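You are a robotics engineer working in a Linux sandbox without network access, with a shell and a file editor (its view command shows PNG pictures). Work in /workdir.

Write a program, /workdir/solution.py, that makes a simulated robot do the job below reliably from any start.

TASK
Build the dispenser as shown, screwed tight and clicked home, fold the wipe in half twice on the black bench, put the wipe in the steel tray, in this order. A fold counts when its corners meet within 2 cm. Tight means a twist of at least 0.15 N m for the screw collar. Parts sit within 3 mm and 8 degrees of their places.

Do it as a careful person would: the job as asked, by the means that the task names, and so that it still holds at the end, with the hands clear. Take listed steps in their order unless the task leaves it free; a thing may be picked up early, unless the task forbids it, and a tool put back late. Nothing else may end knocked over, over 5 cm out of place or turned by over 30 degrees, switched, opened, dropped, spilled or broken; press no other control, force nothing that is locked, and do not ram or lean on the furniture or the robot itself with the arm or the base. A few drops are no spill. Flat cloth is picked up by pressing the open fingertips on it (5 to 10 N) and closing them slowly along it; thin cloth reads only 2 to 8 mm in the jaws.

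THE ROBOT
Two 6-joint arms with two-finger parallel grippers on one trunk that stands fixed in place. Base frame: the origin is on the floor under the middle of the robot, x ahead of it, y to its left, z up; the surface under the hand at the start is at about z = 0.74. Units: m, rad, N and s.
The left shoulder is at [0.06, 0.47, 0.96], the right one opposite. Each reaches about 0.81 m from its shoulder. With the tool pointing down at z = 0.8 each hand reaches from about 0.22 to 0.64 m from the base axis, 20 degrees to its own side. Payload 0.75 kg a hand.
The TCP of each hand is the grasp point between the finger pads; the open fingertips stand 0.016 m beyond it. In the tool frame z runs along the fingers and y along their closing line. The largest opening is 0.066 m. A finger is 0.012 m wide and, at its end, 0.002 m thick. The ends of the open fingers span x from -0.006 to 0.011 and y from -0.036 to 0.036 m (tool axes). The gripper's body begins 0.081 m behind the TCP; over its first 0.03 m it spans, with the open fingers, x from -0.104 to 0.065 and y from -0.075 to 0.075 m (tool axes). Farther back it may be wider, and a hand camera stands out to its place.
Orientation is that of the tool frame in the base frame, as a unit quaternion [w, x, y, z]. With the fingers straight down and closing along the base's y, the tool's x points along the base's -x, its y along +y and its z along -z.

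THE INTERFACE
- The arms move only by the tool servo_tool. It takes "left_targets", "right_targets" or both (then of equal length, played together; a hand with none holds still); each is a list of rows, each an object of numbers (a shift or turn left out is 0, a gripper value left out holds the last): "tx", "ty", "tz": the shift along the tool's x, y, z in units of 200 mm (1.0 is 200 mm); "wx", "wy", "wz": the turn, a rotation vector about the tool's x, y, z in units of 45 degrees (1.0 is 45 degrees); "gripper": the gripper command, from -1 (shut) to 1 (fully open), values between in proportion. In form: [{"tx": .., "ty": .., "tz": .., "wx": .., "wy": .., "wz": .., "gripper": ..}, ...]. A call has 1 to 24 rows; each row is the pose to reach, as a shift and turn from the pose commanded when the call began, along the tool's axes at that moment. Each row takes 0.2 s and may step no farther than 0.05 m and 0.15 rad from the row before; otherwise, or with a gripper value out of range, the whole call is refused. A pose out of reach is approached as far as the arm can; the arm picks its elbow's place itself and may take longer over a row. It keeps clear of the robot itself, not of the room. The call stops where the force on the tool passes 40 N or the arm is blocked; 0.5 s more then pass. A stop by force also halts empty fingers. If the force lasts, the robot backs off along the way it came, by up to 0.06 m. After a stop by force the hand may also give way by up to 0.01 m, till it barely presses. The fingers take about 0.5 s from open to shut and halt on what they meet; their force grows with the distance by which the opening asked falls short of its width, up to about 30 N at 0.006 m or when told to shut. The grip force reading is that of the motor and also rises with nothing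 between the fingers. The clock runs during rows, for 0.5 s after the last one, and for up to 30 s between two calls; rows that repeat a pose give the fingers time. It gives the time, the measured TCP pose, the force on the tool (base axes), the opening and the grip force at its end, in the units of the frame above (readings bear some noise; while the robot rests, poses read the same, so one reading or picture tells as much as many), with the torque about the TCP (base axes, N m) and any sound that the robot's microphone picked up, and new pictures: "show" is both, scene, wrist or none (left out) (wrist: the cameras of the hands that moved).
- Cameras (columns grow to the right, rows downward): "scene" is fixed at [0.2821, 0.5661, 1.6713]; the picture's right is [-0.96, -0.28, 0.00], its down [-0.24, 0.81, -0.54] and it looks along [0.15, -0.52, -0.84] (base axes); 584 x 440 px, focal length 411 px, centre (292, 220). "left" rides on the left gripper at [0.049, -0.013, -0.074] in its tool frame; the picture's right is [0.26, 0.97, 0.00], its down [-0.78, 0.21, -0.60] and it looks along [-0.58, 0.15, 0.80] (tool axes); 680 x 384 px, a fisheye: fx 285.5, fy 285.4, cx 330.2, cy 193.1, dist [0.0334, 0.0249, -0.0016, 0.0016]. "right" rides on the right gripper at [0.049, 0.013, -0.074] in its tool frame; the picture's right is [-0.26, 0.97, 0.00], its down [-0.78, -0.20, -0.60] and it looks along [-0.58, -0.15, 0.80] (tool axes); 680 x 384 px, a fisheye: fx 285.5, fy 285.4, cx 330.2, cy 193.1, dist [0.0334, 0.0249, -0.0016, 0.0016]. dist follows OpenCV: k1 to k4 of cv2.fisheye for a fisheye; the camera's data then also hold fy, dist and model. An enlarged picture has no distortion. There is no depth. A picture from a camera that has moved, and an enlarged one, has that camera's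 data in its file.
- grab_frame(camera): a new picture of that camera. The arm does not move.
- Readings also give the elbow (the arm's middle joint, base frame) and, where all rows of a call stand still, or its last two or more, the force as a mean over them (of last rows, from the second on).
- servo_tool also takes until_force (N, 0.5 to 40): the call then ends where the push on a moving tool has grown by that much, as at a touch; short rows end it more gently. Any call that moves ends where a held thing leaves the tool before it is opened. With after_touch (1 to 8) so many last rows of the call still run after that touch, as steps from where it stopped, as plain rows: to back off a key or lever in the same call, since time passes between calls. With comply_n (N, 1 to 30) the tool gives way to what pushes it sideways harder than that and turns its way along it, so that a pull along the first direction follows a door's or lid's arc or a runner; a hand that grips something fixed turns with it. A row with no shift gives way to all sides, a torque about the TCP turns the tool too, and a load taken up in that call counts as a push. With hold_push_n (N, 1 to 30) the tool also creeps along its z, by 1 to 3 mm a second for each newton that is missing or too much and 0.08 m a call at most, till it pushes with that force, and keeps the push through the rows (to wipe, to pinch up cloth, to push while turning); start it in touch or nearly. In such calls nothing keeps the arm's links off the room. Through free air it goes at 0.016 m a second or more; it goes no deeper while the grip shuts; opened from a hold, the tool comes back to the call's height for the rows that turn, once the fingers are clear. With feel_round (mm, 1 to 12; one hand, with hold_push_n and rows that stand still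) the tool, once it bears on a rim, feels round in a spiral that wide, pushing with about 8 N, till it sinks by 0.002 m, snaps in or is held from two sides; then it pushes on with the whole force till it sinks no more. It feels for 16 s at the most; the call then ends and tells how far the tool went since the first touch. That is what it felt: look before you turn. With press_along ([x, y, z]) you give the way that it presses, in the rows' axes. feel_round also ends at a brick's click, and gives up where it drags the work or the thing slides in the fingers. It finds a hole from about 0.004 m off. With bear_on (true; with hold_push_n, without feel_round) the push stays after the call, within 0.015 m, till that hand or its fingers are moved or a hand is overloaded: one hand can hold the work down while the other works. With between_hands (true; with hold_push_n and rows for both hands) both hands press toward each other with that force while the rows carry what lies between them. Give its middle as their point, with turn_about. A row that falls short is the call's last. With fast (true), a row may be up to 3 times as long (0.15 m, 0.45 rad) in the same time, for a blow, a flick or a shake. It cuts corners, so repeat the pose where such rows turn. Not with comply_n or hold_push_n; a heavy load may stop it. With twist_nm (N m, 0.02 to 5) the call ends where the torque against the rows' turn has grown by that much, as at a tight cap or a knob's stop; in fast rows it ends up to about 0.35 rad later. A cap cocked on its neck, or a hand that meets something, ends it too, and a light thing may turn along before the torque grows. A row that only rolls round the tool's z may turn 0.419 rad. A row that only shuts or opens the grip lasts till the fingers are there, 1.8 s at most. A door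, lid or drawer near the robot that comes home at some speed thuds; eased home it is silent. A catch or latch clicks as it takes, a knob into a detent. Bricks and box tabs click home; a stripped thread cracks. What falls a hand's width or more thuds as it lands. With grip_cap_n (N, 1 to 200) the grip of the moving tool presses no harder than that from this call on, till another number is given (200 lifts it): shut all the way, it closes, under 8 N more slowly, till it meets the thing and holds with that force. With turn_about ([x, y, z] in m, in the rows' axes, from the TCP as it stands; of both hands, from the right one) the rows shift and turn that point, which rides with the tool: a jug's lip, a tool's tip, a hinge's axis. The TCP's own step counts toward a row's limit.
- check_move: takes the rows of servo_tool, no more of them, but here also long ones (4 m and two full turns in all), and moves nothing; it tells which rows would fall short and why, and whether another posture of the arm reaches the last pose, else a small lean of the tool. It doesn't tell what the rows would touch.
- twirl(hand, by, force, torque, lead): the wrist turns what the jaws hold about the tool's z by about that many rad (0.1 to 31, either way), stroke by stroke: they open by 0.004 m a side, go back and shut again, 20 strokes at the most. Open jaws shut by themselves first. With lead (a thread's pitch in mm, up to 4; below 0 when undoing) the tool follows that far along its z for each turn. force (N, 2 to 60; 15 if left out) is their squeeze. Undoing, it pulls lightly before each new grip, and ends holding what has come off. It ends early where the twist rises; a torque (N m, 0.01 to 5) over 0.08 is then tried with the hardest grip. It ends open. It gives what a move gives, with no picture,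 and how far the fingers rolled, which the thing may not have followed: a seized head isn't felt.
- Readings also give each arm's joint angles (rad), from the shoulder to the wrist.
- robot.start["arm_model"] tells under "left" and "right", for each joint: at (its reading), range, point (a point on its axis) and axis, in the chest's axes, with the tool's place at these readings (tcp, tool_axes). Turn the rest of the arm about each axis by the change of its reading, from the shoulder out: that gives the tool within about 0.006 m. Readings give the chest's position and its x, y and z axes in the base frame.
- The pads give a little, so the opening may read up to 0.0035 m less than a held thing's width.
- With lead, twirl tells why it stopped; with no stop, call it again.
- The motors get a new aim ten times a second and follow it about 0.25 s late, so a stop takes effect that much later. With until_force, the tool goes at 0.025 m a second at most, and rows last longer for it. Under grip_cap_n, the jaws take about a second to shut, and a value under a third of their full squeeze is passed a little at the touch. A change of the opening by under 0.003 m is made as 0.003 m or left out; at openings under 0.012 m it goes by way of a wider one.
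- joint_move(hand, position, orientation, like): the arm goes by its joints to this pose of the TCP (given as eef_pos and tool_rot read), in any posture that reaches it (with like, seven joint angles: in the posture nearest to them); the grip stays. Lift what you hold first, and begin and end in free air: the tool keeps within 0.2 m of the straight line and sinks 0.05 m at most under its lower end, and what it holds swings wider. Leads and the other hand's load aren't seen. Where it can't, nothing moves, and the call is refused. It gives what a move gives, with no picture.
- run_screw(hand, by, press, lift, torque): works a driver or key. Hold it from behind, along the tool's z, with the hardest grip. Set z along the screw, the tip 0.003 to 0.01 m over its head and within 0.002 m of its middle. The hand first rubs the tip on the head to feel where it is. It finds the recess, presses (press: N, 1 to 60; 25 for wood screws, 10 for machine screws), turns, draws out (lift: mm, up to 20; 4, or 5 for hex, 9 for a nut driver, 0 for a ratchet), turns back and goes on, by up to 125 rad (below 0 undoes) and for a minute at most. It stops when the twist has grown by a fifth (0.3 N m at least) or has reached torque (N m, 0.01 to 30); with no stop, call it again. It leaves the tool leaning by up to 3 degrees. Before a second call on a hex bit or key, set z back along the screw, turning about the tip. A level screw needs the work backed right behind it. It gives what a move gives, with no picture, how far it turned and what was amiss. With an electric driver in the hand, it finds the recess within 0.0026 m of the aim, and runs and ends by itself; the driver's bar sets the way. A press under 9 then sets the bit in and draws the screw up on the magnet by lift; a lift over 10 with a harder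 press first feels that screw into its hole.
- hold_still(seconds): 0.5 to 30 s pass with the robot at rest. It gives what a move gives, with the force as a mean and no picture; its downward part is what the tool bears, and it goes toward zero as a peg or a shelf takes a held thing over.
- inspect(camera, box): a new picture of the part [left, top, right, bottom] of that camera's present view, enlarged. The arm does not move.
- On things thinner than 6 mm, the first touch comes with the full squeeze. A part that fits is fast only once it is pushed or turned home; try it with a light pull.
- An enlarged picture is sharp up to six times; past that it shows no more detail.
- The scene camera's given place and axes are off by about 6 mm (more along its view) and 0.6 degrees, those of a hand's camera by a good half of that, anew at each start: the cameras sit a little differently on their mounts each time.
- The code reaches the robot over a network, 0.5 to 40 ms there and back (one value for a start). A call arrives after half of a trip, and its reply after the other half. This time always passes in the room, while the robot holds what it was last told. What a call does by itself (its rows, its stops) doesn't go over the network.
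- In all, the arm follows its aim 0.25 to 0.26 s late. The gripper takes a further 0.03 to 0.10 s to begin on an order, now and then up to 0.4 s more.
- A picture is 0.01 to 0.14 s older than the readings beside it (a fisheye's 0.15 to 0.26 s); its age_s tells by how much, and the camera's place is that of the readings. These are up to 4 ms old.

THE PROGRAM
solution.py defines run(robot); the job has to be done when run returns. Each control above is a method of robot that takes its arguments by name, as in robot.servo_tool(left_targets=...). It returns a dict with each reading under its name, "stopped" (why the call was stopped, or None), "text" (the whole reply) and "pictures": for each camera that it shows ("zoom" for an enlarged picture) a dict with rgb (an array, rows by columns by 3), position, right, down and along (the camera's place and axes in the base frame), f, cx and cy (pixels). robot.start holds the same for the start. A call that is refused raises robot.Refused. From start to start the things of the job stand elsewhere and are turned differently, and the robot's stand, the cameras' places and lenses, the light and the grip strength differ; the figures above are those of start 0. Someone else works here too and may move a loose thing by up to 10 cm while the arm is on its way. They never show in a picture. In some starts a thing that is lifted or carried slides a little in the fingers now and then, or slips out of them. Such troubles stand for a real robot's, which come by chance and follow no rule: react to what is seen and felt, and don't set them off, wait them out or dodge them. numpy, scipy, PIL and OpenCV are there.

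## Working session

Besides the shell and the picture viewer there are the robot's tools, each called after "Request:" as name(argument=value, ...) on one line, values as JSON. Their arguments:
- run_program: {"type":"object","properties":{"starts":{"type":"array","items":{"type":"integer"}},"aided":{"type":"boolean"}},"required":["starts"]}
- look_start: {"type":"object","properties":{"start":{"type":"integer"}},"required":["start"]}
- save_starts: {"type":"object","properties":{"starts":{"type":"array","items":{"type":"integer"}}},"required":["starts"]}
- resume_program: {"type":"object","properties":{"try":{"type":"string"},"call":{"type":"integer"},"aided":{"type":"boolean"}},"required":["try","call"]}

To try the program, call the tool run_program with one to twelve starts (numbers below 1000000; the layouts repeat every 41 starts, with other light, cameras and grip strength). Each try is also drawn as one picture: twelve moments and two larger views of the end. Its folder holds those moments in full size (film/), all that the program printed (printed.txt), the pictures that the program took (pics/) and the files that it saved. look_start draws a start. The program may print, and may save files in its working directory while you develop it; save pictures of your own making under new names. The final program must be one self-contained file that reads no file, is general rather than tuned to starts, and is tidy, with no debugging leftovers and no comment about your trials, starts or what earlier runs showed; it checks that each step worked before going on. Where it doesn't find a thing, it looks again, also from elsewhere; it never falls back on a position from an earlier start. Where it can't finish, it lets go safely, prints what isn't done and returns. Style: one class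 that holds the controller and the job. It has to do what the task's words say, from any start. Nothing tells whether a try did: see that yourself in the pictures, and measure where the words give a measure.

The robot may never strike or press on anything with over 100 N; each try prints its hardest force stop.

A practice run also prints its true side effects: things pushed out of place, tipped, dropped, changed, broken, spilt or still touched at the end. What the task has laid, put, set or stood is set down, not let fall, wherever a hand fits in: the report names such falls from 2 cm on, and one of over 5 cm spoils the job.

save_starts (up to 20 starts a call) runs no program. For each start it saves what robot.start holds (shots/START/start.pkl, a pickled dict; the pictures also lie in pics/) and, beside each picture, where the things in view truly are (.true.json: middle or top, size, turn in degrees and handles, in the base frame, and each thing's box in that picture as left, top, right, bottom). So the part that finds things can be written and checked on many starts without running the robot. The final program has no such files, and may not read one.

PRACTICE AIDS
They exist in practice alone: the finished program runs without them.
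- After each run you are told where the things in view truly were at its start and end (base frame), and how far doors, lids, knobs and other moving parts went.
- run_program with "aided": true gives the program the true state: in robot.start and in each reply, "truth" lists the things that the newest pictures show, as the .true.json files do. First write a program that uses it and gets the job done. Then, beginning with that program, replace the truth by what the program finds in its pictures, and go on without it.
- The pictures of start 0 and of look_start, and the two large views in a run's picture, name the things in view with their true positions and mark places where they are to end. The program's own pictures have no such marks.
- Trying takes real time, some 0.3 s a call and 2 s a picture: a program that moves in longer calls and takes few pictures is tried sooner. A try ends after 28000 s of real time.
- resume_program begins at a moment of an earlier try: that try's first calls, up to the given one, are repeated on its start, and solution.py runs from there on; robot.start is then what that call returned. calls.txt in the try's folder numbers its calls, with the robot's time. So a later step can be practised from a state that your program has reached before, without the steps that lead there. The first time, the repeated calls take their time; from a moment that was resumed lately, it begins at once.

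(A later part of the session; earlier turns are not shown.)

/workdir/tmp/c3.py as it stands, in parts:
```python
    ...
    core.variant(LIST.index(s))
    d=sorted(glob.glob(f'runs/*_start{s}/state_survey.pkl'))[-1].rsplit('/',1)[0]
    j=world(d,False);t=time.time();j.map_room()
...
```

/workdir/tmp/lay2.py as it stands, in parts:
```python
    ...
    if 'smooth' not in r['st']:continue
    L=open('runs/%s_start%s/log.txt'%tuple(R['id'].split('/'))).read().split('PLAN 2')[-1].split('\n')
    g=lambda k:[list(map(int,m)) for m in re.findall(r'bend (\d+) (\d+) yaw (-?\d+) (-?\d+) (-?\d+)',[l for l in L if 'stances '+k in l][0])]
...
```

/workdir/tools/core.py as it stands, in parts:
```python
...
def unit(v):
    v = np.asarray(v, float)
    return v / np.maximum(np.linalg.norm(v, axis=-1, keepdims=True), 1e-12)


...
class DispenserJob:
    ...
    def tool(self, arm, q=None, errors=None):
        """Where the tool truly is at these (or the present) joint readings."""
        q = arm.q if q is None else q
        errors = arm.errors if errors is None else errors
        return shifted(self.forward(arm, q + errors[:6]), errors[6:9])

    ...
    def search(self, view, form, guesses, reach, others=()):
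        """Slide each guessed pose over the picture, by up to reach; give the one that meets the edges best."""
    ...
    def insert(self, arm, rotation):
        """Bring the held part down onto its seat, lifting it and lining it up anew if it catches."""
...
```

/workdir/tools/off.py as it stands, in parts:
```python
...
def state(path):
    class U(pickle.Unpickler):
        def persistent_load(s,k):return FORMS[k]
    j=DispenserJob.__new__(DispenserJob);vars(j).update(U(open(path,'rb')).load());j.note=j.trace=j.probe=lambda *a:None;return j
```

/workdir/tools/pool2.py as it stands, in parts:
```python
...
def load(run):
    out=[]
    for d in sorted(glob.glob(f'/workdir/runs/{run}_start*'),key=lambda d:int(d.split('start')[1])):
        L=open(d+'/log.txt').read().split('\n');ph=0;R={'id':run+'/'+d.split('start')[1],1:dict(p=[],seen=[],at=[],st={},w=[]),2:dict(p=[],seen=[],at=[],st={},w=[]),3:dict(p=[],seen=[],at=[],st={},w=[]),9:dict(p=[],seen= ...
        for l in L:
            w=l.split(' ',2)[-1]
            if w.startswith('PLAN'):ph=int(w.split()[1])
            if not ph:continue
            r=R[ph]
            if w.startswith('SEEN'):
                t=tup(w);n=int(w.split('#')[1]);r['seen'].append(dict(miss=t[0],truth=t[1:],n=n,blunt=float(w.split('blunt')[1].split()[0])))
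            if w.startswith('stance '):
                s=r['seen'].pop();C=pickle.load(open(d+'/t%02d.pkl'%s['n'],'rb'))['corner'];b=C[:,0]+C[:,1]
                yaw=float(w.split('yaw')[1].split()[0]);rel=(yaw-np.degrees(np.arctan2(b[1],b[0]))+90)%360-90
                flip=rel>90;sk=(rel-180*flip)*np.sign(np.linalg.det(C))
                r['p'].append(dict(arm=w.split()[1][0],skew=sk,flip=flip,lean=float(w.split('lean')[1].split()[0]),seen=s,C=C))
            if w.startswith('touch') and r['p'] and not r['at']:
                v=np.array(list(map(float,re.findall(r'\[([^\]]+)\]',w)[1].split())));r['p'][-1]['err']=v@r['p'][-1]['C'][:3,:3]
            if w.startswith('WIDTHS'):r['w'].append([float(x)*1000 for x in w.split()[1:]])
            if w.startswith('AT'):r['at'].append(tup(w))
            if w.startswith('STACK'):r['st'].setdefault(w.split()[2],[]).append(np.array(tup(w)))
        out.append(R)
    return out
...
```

```bash
cd /workdir && cat > tmp/cov.py <<'EOF'
import sys,re,glob;sys.path.insert(0,'tools')
from off import *
np.set_printoptions(precision=1,suppress=True,linewidth=200)
name=sys.argv[1];vec=lambda s:[np.array(list(map(float,x.split()))) for x in re.findall(r'\[([^\]]+)\]',s)]
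for run in sys.argv[2:]:
  for d in sorted(glob.glob(f'runs/{run}_start*')):
    L=open(d+'/log.txt').read().split('\n');ii=[i for i,l in enumerate(L) if f'plan {name}' in l]
    if not ii:continue
    j=state(d+'/state_survey.pkl');first=[i for i,l in enumerate(L) if ' entered' in l and i>ii[0] and f'held {name}' in ' '.join(L[i-9:i])][0]
    i0=max(i for i in ii if i<first);q=vec(L[i0])[1];T=j.tool(j.left,q);y=unit(T[:3,1]*[1,1,0]);x=np.cross(y,-Z);R=np.c_[x,y,Z]
    C=[];E=[];A=[];H=[]
    for l in L[i0:]:
        if f'TRUTH {name} done' in l or 'MISHAP' in l:break
        if 'caught' in l:
            m=re.search(r'\(pump \[([^\]]+)\].*\(%s \[([^\]]+)\]'%name,l)
            if m:C.append((vec('[%s]'%m[2])[0]-vec('[%s]'%m[1])[0]*[1,1,0])@R)
        if ' entered' in l:E.append(float(l.split()[3]))
        if ' sight' in l:s=vec(l)[1]
        if ' held' in l:A.append((vec(l)[1]-s)@R*1000);H.append(vec(l)[0][:3]@R)
    print(d[5:].replace('_start','/'),'pitch %4.1f'%(T[2,0]),'n',len(E),'ent',np.round(E[:3]+E[-1:],1),'aside',A[0].round(),'held',H[0],'off',np.mean(C[:3],0) if C else '')
EOF
python tmp/cov.py cover 037 039
```

```text
037/41 pitch -0.2 n 8 ent [-0.  -0.4  0.   4.7] aside [-13. -49.  28.] held [0.  0.7 0.7] off [ -1.4  -1.6 104.3]Traceback (most recent call last):
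  File "/workdir/tmp/cov.py", line 19, in <module>
    if ' held' in l:A.append((vec(l)[1]-s)@R*1000);H.append(vec(l)[0][:3]@R)
                              ~~~~~~^^^
IndexError: list index out of range
```

```bash
cd /workdir && wc -l src/*.py && cat src/60_build.py
```

```text
   110 src/00_head.py
    72 src/05_shapes.py
   112 src/06_parts.py
    37 src/10_class.py
   227 src/20_arm.py
   223 src/30_vision.py
   199 src/40_survey.py
   111 src/50_plan.py
   473 src/60_build.py
   598 src/70_wipe.py
    30 src/80_job.py
     4 src/90_run.py
  2196 total

    # ------------------------------------------------------------------ close looks

    def hiders(self, arm, name, tool):
        """What may hide a thing from the hand at this pose; the parts on which it is stacked don't."""
        middle = apply(self.places[name].pose, self.places[name].form.middle)
        gaps = {other: middle - apply(place.pose, place.form.middle) for other, place in self.places.items()}
        below = [other for other, gap in gaps.items() if norm(gap[:2]) < 0.012 and gap[2] > 0 and other != 'nest']
        return self.others(name, *below) + ([(arm.held.form, tool @ arm.held.pose)] if arm.held else [])

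    def sight(self, arm, name, reach=0.012):
        """Take an enlarged look at a thing; gives its pose as seen from here, or None if it isn't at its place."""
        place = self.places[name]
        view = self.look(arm, apply(place.pose, place.form.corners))
        others = self.hiders(arm, name, self.tool(arm))
        start = self.search(view, place.form, [place.pose], reach, others)
        spread = np.minimum(np.hypot(place.spread, [0, 0, 0.001, 0.003, 0.003, 0]), [0.01] * 3 + [0.1] * 3)
        fit = self.fit([view], place.form, place.pose, spread, start, others=others)
        self.trace('sight ' + name, view, place.form, fit, place.pose, others)  # dev
        if fit.support < 0.45:
            return None
        seen = inverse(view.pose) @ fit.pose
        if norm(offset(place.pose, fit.pose, place.form.middle)[:3]) > 0.004:
            place = self.renew_place(name, fit.pose)
        self.note_sighting(view, place, fit.pose, 0.1 * fit.firmness, 0.1 * fit.pull)
        self.recalibrate([view], (6, 3))
        return view.pose @ seen

    def renew_place(self, name, T=None):
        """A thing has been stirred or moved, so that earlier sightings no longer tell where it is."""
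        place = self.places[name]
        T = place.pose if T is None else T
        return self.set_place(name, shifted(T, Z * (place.guess - T)[2, 3]), place.form, place.spread)

    def viewpoint(self, arm, name, poses):
        """The tool pose from which most of a thing is seen from near by, past the fingers and what they hold."""
        place, cloud = self.places[name], self.obstacles()

        def merit(T):
            views = [self.imagine(arm, shifted(T, 0.004 * heading(side))) for side in (0, 2.1, 4.2)]
            others = self.hiders(arm, name, T)
            count = min(len(self.edges(view, place.form, place.pose, others, count=40).points) for view in views)
            return (np.log(count + 1) - 3 * norm(apply(place.pose, place.form.middle) - T[:3, 3])
                    - 200 * max(0, 0.010 - self.clearance(arm, T, arm.width, cloud, arm.held))
                    - 10 * max(0, self.strain(arm, T) - 0.9))

        return max(poses, key=merit)

    def visit(self, arm, name, rotation):
        """Go and look at a thing, with the tool's axes as given."""
        place = self.places[name]
        top = apply(place.pose, place.form.middle)
        top[2] = apply(place.pose, place.form.corners)[:, 2].max()
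        spots = [(x, y, z) for z in (0.045, 0.08, 0.12) for y in (-0.004, -0.035) for x in (0.002, 0.022)]
        if arm.width < OPENING - 0.004:
            self.jaws(arm, OPENING)
        self.travel(arm, self.viewpoint(arm, name, [pose(top - rotation @ spot, rotation) for spot in spots]))
        return self.sight(arm, name)

    def check_held(self, arm):
        """Measure how the part sits in the fingers; tells whether it could be made out."""
        held = arm.held
        view = self.look(arm, apply(self.tool(arm) @ held.pose, held.form.corners))
        tool = self.tool(arm, view.q)
        guess, pivot = tool @ held.pose, apply(tool, PAD)
        best = Record(support=0.45, pose=None)
        for spin in (0, -0.1, 0.1, -0.2, 0.2, -0.3, 0.3) if held.form.sides > 1 else (0,):
            for tilt in (0, -0.2, 0.2, -0.4, 0.4):
                if best.support < 0.8:
                    spun = turned(guess, guess[:3, 2] * spin)
                    tries = [turned(spun, tool[:3, 1] * (tilt + more), pivot) for more in (0, -0.07, 0.07)]
                    start = self.search(view, held.form, tries, 0.01)
                    fit = self.fit([view], held.form, guess, (0.004, 0.002, 0.004, 0.05, 0.15, 0.1), start, tool[:3, :3])
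                    best = max(best, fit, key=lambda each: each.support)
        self.trace('held ' + held.name, view, held.form, fit if best.pose is None else best, guess)  # dev
        if best.pose is not None:
            held.pose = inverse(tool) @ best.pose
        return best.pose is not None

    # ------------------------------------------------------------------ things gone astray

    def lose(self, name, reason, last=None):
        """Give up a thing's place and with it the present attempt."""
        place = self.places.pop(name, None)
        self.missing[name] = place.pose[:3, 3] if last is None else last
        raise Mishap(f'the {name} {reason}')

    def check_grip(self, arm, reply):
        """End the attempt if the held part has left the fingers."""
        if arm.held and (arm.width < arm.held.span - 0.004 or 'left the tool' in str(reply['stopped'])):
            name, last = arm.held.name, self.tool(arm)[:3, 3]
            self.probe(name, 'slipped')  # dev
            self.let_go(arm, arm.held.opening)
            self.lose(name, 'slipped out of the fingers', last)

    def find(self, name):
        """Look for a thing round the spot where it was last, then over all that side of the bench."""
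        arm, views = self.left, []
        if name in self.missing:
            way = (self.missing[name] - arm.shoulder)[:2]
            spot = arm.shoulder[:2] + unit(way) * np.clip(norm(way) - 0.02, 0.3, 0.54)
            lean = np.clip((norm(way) - 0.42) * 2.2, 0.1, 0.6)
            views = self.tour(arm, [(*spot + 0.05 * side * heading(azimuth(way) + np.pi / 2)[:2], 0.9,
                                     azimuth(way) + 0.8 * side, lean, azimuth(way)) for side in (-1, 0, 1)])
            if self.locate(name, views, (self.missing[name], 0.14)):
                return
        if not self.locate(name, views + self.tour(arm, STATIONS['left']), PARTS_AREA):
            raise Mishap(f'the {name} is nowhere to be seen')

    def persist(self, step, *arguments, attempts=6):
        """Try a step till it works."""
        for attempt in range(1, attempts + 1):
            try:
                return step(*arguments)
            except Mishap as mishap:
                self.note('MISHAP', mishap)  # dev
                if attempt == attempts:
                    raise Unfinished(mishap) from None
                print(f'Trying again: {mishap}.')

    # ------------------------------------------------------------------ handling parts

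    def rise(self, arm, height):
        self.move(arm, shifted(self.tool(arm), Z * height), speed=0.015, free=False)

    def lower(self, arm, goal, heights):
        """Sink through these heights over a pose; gives the height reached, or that at which the hand is held up."""
        for height in heights:
            self.move(arm, shifted(goal, Z * height), speed=0.006, free=False, steady=True)
            reached = offset(goal, self.tool(arm), PAD)[2]
            self.note('lower', height, offset(goal, self.tool(arm), PAD)[:3], arm.force[2])  # dev
            if reached > height + 0.005:
                break
        return reached

    def pick(self, arm, name, plan):
        """Take a part off the bench by the planned grasp."""
        source, point = self.places[name].pose, plan.point
        self.note('plan', name, plan.cost, plan.pitch, self.joints(arm, plan.start), self.joints(arm, plan.end))  # dev
        seen = self.visit(arm, name, plan.start[:3, :3])
        if seen is None:
            self.lose(name, 'has been moved')
        shift = offset(source, seen, point)[:3]
        if norm(shift) > 0.007:
            raise Mishap(f'the {name} has been moved')
        goal = self.off_bench(shifted(turned(plan.start, swing(source[:3, 2], seen[:3, 2]), apply(source, point)), shift),
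                              plan.opening)
        self.travel(arm, shifted(goal, Z * 0.028), plan.opening)
        if self.lower(arm, goal, (0.012, 0)) < 0.005:
            self.settle(arm, goal, PAD, 0.0018)
            self.jaws(arm, 0, grip_cap_n=200)
        self.note('gripped', arm.width, offset(goal, self.tool(arm), PAD))  # dev
        if abs(arm.width - plan.span) > 0.0035:
            self.let_go(arm, plan.opening)
            self.lose(name, 'was not between the fingers')
        arm.held = Record(name=name, form=self.places.pop(name).form, pose=inverse(self.tool(arm)) @ seen,
                          span=plan.span, opening=plan.opening, source=goal)
        arm.held.pose[1, 3] -= apply(arm.held.pose, point)[1]
        self.rise(arm, 0.03 + STEPS[name].clear * (seen[2, 3] > BENCH + 0.06))

    def let_go(self, arm, opening):
        """Stop pushing, open the jaws and draw the hand clear."""
        arm.held = None
        self.ease(arm)
        self.jaws(arm, opening)
        self.rise(arm, 0.035)

    def free_spots(self, arm, name):
        """The two roomiest spots, within easy reach, on the part of the bench where the parts stood."""
        grid = np.mgrid[0.25:0.7:0.02, -0.1:0.7:0.02].reshape(2, -1).T
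        grid = grid[(np.c_[grid, np.ones(len(grid))] @ self.ground.T).max(1) < -0.01]
        cloud = np.vstack([self.obstacles(name), resample(self.wipe_corners(), 0.02)[0]])
        room = np.minimum(cKDTree(cloud[:, :2]).query(grid)[0], 0.12)
        merit = room - 0.25 * np.abs(norm(grid - arm.shoulder[:2]) - 0.42)
        first = grid[merit.argmax()]
        second = grid[(merit - (norm(grid - first) < 0.08)).argmax()]
        return [np.r_[first, BENCH], np.r_[second, BENCH]]

    def resting_poses(self, name, spot, yaws):
        """Poses in which a part lies on a spot of the bench, with room round it."""
        form, near = FORMS[name], cKDTree(self.obstacles(name)[:, :2])
        centred = shifted(form.rest, -apply(form.rest, form.middle) * [1, 1, 0])
        poses = [pose(spot, turn(Z * yaw)) @ centred @ pose(rotation=turn(Z * roll))
                 for yaw in yaws for roll in ((0, np.pi) if name == 'pump' else (0,))]
        return [T for T in poses if near.query(apply(T, form.skin)[:, :2])[0].min() > 0.02]

    def set_down(self, arm, goal):
        """Put the held part on the bench with the tool at about this pose."""
        held = arm.held
        self.travel(arm, shifted(goal, Z * 0.03))
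        self.check_held(arm)
        goal = shifted(goal, Z * (BENCH - apply(goal @ held.pose, held.form.corners)[:, 2].min()))
        self.lower(arm, self.off_bench(goal, arm.width), (0.01, -0.001))
        part = self.tool(arm) @ held.pose
        self.let_go(arm, held.opening)
        yaw = azimuth(part[:, 2 if held.name == 'pump' else 0])
        self.set_place(held.name, pose([*part[:2, 3], BENCH], turn(Z * yaw)) @ held.form.rest)

    def put_aside(self, arm):
        """Set the held part down where there is room."""
        held, cloud = arm.held, self.obstacles()
        poses = [target @ inverse(held.pose) for spot in self.free_spots(arm, held.name)
                 for target in self.resting_poses(held.name, spot, np.arange(12) * np.pi / 6)] + [held.source]
        costs = [min(self.effort(arm, self.off_bench(T, held.opening), held.opening, cloud, 0.04), 50)
                 + norm((T - held.source)[:3, 3]) + 20 * self.over_wipe(T) for T in poses]
        self.set_down(arm, poses[np.argmin(costs)])

    def shift_part(self, arm, name, limit):
        """Move a part to where it is easier to take, if the grasp then costs less than the limit; tells whether it has."""
        yaws = np.arange(12) * np.pi / 6
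        stops = [self.resting_poses(name, spot, group) for spot in self.free_spots(arm, name)
                 for group in (yaws[:, None] if name == 'pump' else [yaws])]
        onward = [(plan.cost, targets) for targets in stops if targets and (plan := self.plan_fitting(arm, name, targets[0]))]
        limit = min([limit] + [cost + 0.6 for cost, _ in onward])
        targets = [target for cost, group in onward if cost < limit for target in group]
        plans = [self.plan_transfer(arm, name, grip, self.places[name].pose, targets, 0.04, 0) for grip in GRIPS[name]]
        plan = min(filter(None, plans), key=lambda plan: plan.cost + 20 * norm(plan.point), default=None)
        if plan:
            self.pick(arm, name, plan)
            self.set_down(arm, plan.end)
        return plan is not None

    # ------------------------------------------------------------------ the dispenser

    def level(self, name):
        """Height of a part's origin when it has been put in its place."""
        if name == 'nest':
            return BENCH
        step = STEPS['pump' if name == 'stem' else name]
        return self.level(step.onto) + step.seat

    def seats(self, name):
        """The poses in which a part may end."""
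        nest = self.places['nest'].pose
        turns = azimuth(nest[:, 0]) + np.linspace(0, 2 * np.pi, 4 if name == 'bottle' else 24, endpoint=False)
        return [pose([*nest[:2, 3], self.level(name)], turn(Z * angle)) for angle in turns]

    def plan_fitting(self, arm, name, source=None):
        source = self.places[name].pose if source is None else source
        return self.plan_transfer(arm, name, GRIPS[name][0], source, self.seats(name), STEPS[name].clear + 0.016, 1.5)

    def awkward_parts(self, arm):
        """The parts that will be hard or impossible to get at when their turn has come, each with its cost."""
        present, costs = dict(self.places), {}
        for name in STEPS:
            plan = self.plan_fitting(arm, name)
            costs[name] = plan.cost if plan else np.inf
            self.set_place(name, self.seats(name)[0])
        self.places = present
        return {name: cost for name, cost in costs.items() if cost > AWKWARD}

    def lay_out(self):
        """Make sure of all the parts, and fetch forward those that the dispenser would stand in the way of."""
        for name in ('nest', *STEPS):
            if name not in self.places:
                self.find(name)
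        for _ in STEPS:
            if not any(self.shift_part(self.left, name, cost - 2) for name, cost in self.awkward_parts(self.left).items()):
                break

    def tool_for(self, arm, rotation, origin, yaw=None):
        """The tool pose, with axes near these, that holds the part upright at this place."""
        part = rotation @ arm.held.pose[:3, :3]
        part = turn(swing(part[:, 2], Z)) @ part
        if yaw is not None:
            part = turn(Z * wrap(yaw - azimuth(part[:, 0]), np.pi / 2)) @ part
        return pose(origin, part) @ inverse(arm.held.pose)

    def line_up(self, arm, rotation):
        """Look at the work and at the held part from close by; gives the tool pose that seats the part, or None."""
        name = arm.held.name
        step, place = STEPS[name], self.places[STEPS[name].onto]
        yaw = azimuth(place.pose[:, 0]) if name == 'bottle' else None
        above = self.tool_for(arm, rotation, place.pose[:3, 3] + Z * (step.seat + step.clear + 0.016), yaw)
        asides = [Z * 0] + [far * heading(side) for far in (0.018, 0.032, 0.05) for side in np.arange(8) * np.pi / 4]
        self.travel(arm, self.viewpoint(arm, step.onto, [shifted(above, aside) for aside in asides]))
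        base = self.sight(arm, step.onto, 0.008)
        base = place.pose if base is None else base
        if not self.check_held(arm):
            return None
        top = apply(base, Z * place.form.corners[:, 2].max())
        return self.tool_for(arm, rotation, np.r_[top[:2], base[2, 3] + step.seat], yaw)

    def enter(self, arm, goal):
        """Ease the held part past the edge on which it may catch; tells whether it has got past."""
        step = STEPS[arm.held.name]
        nose = apply(arm.held.pose, Z * arm.held.form.corners[:, 2].min())
        slant = self.slant(arm, apply(goal, nose) + Z * step.rim)
        ready = shifted(goal, Z * step.rim - slant * 0.004)
        self.move(arm, ready, speed=0.008, relax=True)
        self.settle(arm, ready, nose, step.play / 3)
        self.before = offset(ready, self.tool(arm), nose)[:3]  # dev
        for _ in range(3):
            depth = step.rim - offset(goal, self.tool(arm), nose)[2]
            if depth < 0.004:
                self.nudge(arm, nose, slant * max(0.0045 - depth, 0.003))
        depth = step.rim - offset(goal, self.tool(arm), nose)[2]
        self.after = offset(shifted(goal, Z * step.rim + slant * depth), self.tool(arm), nose)[:3], depth  # dev
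        self.note('entered', depth * 1000, self.before + slant * self.before[2], self.after[0], arm.force[2])  # dev
        if depth < 0.001 or not step.floor:
            return depth > 0.0025
        rim, seen = (goal @ arm.held.pose)[2, 3] + step.rim, self.check_held(arm)
        part = self.tool(arm) @ arm.held.pose
        return seen and part[2, 3] + 0.025 * norm(part[:2, 2]) < rim - 0.0015

    def insert(self, arm, rotation):
        """Bring the held part down onto its seat, lifting it and lining it up anew if it catches."""
        name = arm.held.name
        step = STEPS[name]
        for attempt in range(14):
            goal = self.line_up(arm, turn(Z * 0.13 * np.sin(2 * attempt)) @ rotation)
            if goal is None:
                break
            goal = shifted(goal, heading(2.4 * attempt) * 0.0005 * np.sqrt(max(0, attempt - 2)))
            above = shifted(goal, Z * (step.clear + 0.014))
            self.travel(arm, above)
            if self.enter(arm, goal) and self.lower(arm, goal, np.arange(-0.002, step.rim - 0.008, 0.015)[::-1]) < 0.0045:
                return goal
            self.probe(name, 'caught')  # dev
            self.move(arm, above, speed=0.008, free=False)
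            self.stir()
        self.put_aside(arm)
        raise Mishap(f'the {name} would not go on')

    def stir(self):
        """The bottle is loose in the nest: after a touch, all that is built may stand a little differently."""
        for name in self.built:
            self.renew_place('stem' if name == 'pump' else name)

    def push_home(self, arm, name, goal):
        """Press a push fit till it snaps: first in the grip, then with the fingertips on its middle."""
        held, rotation = arm.held, goal[:3, :3]
        for force in (10, 17):
            if 'snap' not in self.sounds:
                self.press(arm, held.pose[:3, 3], force)
                self.note('press', force, offset(goal, self.tool(arm), PAD), arm.force)  # dev
                self.probe(name, 'pressed')  # dev
        top = apply(self.tool(arm) @ held.pose, Z * STEPS[name].floor)
        self.let_go(arm, held.opening)
        if 'snap' not in self.sounds:
            self.jaws(arm, 0)
            touch = pose(top - rotation @ TIP, rotation)
            self.move(arm, shifted(touch, Z * 0.012), speed=0.01, relax=True)
            self.settle(arm, shifted(touch, Z * 0.012), TIP, 0.001)
            self.lower(arm, touch, (0.003, -0.003))
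            for force in (18, 25, 31):
                if 'snap' not in self.sounds:
                    self.press(arm, TIP, force)
                    self.note('press top', force, offset(touch, self.tool(arm), TIP), arm.force)  # dev
                    self.probe(name, 'pressed')  # dev
            self.ease(arm)
            self.rise(arm, 0.03)

    def fit_part(self, name):
        """Put the next part in its place and see that it is there."""
        arm, step = self.left, STEPS[name]
        for needed in (step.onto, name):
            if needed not in self.places:
                self.find(needed)
        for last_chance in (False, True):
            plan = self.plan_fitting(arm, name)
            if last_chance or (plan and plan.cost < AWKWARD) or not self.shift_part(arm, name, plan.cost - 2 if plan else np.inf):
                break
        if not plan:
            self.lose(name, "can't be reached where it is")
        self.pick(arm, name, plan)
        self.sounds = ''
        goal = self.insert(arm, plan.end[:3, :3])
        part = self.tool(arm) @ arm.held.pose
        if step.floor:
            self.push_home(arm, name, goal)
        else:
            self.let_go(arm, plan.opening)
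        self.stir()
        height = self.level(name)
        self.set_place(name, pose([*part[:2, 3], height], turn(Z * azimuth(part[:, 0]))), spread=(1, 1, 0.004, 0.05, 0.05, 1))
        seen = self.check_fitted(arm, name)
        self.probe(name, 'done')  # dev
        if step.floor:
            if 'snap' not in self.sounds:
                raise Mishap(f'the {name} has not snapped home')
        elif seen is None:
            self.lose(name, 'has not stayed in its place')
        elif seen[2, 3] > height + 0.005 or seen[2, 2] < np.cos(0.13):
            raise Mishap(f'the {name} is not right down')
        part = self.places.pop(name).pose
        self.set_place('stem' if name == 'pump' else name, pose([*part[:2, 3], height], turn(Z * azimuth(part[:, 0]))),
                       spread=(1, 1, 0.002 if name == 'collar' else 0.0005, 0.006, 0.006, 1))
        self.built.append(name)

    def check_fitted(self, arm, name):
        """Look at a part that has been put in its place, from other sides too if it doesn't show; gives its pose or None."""
        way, roll = (self.places[name].pose[:3, 3] - arm.shoulder)[:2], np.clip(arm.q[5], -2.3, 2.3)
        for back in (0, 0.7, 1.4):
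            yaw, lean = azimuth(way) - roll + back * np.sign(roll), np.clip((norm(way) - 0.42) * 2.4, -0.3, 0.6)
            seen = self.visit(arm, name, downward(yaw, lean, azimuth(way)))
            if seen is not None:
                break
        return seen

    def plan_stroke(self, arm):
        """The longest stroke round the collar that the arm has room for: its first tool axes and its angle."""
        centre, cloud = self.places['collar'].pose[:3, 3] + Z * 0.0055, self.obstacles('collar', 'bottle')
        first, best = azimuth(centre - arm.shoulder) + 2.7, (0.0, None)
        for pitch in (0, 0.2, 0.35, 0.5, 0.65):
            rotations = [turn(Z * (first - 0.1 * i)) @ downward(0, pitch) for i in range(55)]
            poses = [pose(centre - R @ HUB, R) for R in rotations]
            usable = [max(self.strain(arm, T), self.strain(arm, shifted(T, Z * 0.03)) - 0.2) < 0.75
                      and self.clearance(arm, T, OPENING, cloud) > 0.004 for T in poses]
            for run, in ndimage.find_objects(ndimage.label(usable)[0]):
                angle = 0.1 * (run.stop - run.start - 1)
                if angle > 1.15 * best[0]:
                    best = (angle, rotations[run.start])
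        if best[0] < 0.3:
            raise Unfinished('the arm has no room to turn the collar')
        return best

    def stroke(self, arm, angle, rotation):
        """Turn the collar on with a light grip and, where it stops, tighten it; tells whether it is tight."""
        seen = self.visit(arm, 'collar', rotation)
        centre = (self.places['collar'].pose if seen is None else seen)[:3, 3] + Z * 0.0055
        goal = pose(centre - rotation @ HUB, rotation)
        self.travel(arm, shifted(goal, Z * 0.025))
        self.move(arm, goal, 0.056, speed=0.01, relax=True)
        self.settle(arm, goal, HUB, 0.001)
        self.jaws(arm, 0, grip_cap_n=12)
        if abs(arm.width - GRIPS['collar'][0][1]) > 0.004:
            self.let_go(arm, 0.056)
            raise Mishap('the collar was not between the fingers')
        start, load = self.tool(arm), self.loading(arm, HUB, force=3)
        angles = np.linspace(0, angle, int(angle / 0.1) + 2)[1:]
        path = [self.joints(arm, shifted(turned(goal, -Z * a, centre), -Z * LEAD * a)) + load for a in angles]
        reply = self.drive([(arm, path, None)], free=False, steady=rotation[2, 2] < -0.999, twist_nm=0.18)
        done = wrap(-turn_vector(self.tool(arm)[:3, :3] @ start[:3, :3].T)[2] - 2.8) + 2.8
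        self.note('turn', angle, rotation[2, 2], done, offset(goal, self.tool(arm), HUB)[:3], arm.force, arm.torque[2])  # dev
        self.probe('collar', 'turn')  # dev
        tight = False
        if reply['stopped']:
            self.jaws(arm, 0, grip_cap_n=200)
            for _ in range(10):
                if not tight:
                    self.press(arm, HUB, 3, twist=0.55)
                    self.note('tighten', offset(goal, self.tool(arm), HUB), arm.force, arm.torque[2])  # dev
                    tight = arm.torque[2] > 0.42
            self.probe('collar', 'tight')  # dev
        self.let_go(arm, 0.056)
        place = self.places['collar']
        place.guess[2, 3] = max(place.guess[2, 3] - LEAD * done, self.level('pump') + COLLAR_HOME)
        self.stir()
        return tight

    def screw_collar(self):
        """Screw the collar down stroke by stroke, and see that it is tight only once it is right down."""
        arm = self.left
        angle, rotation = self.plan_stroke(arm)
        if not any(self.stroke(arm, angle, rotation) for _ in range(int(16 / angle) + 2)):
            raise Mishap('the collar does not get tight')
        seen = self.check_fitted(arm, 'collar')
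        self.probe('collar', 'screwed')  # dev
        if seen is None or seen[2, 3] > self.level('pump') + COLLAR_HOME + 0.0035:
            raise Mishap('the collar has jammed before it was down')

    def build_dispenser(self):
        self.persist(self.lay_out)
        for name in STEPS:
            self.persist(self.fit_part, name)
            if name == 'collar':
                self.persist(self.screw_collar, attempts=3)
            self.save(name)  # dev

    def note(self, *words): pass  # dev
    def trace(self, *words): pass  # dev
    def probe(self, *words): pass  # dev
```

```bash
cd /workdir; cat tmp/cov.py
```

```text
import sys,re,glob;sys.path.insert(0,'tools')
from off import *
np.set_printoptions(precision=1,suppress=True,linewidth=200)
name=sys.argv[1];vec=lambda s:[np.array(list(map(float,x.split()))) for x in re.findall(r'\[([^\]]+)\]',s)]
for run in sys.argv[2:]:
  for d in sorted(glob.glob(f'runs/{run}_start*')):
    L=open(d+'/log.txt').read().split('\n');ii=[i for i,l in enumerate(L) if f'plan {name}' in l]
    if not ii:continue
    j=state(d+'/state_survey.pkl');first=[i for i,l in enumerate(L) if ' entered' in l and i>ii[0] and f'held {name}' in ' '.join(L[i-9:i])][0]
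    i0=max(i for i in ii if i<first);q=vec(L[i0])[1];T=j.tool(j.left,q);y=unit(T[:3,1]*[1,1,0]);x=np.cross(y,-Z);R=np.c_[x,y,Z]
    C=[];E=[];A=[];H=[]
    for l in L[i0:]:
        if f'TRUTH {name} done' in l or 'MISHAP' in l:break
        if 'caught' in l:
            m=re.search(r'\(pump \[([^\]]+)\].*\(%s \[([^\]]+)\]'%name,l)
            if m:C.append((vec('[%s]'%m[2])[0]-vec('[%s]'%m[1])[0]*[1,1,0])@R)
        if ' entered' in l:E.append(float(l.split()[3]))
        if ' sight' in l:s=vec(l)[1]
        if ' held' in l:A.append((vec(l)[1]-s)@R*1000);H.append(vec(l)[0][:3]@R)
    print(d[5:].replace('_start','/'),'pitch %4.1f'%(T[2,0]),'n',len(E),'ent',np.round(E[:3]+E[-1:],1),'aside',A[0].round(),'held',H[0],'off',np.mean(C[:3],0) if C else '')
```

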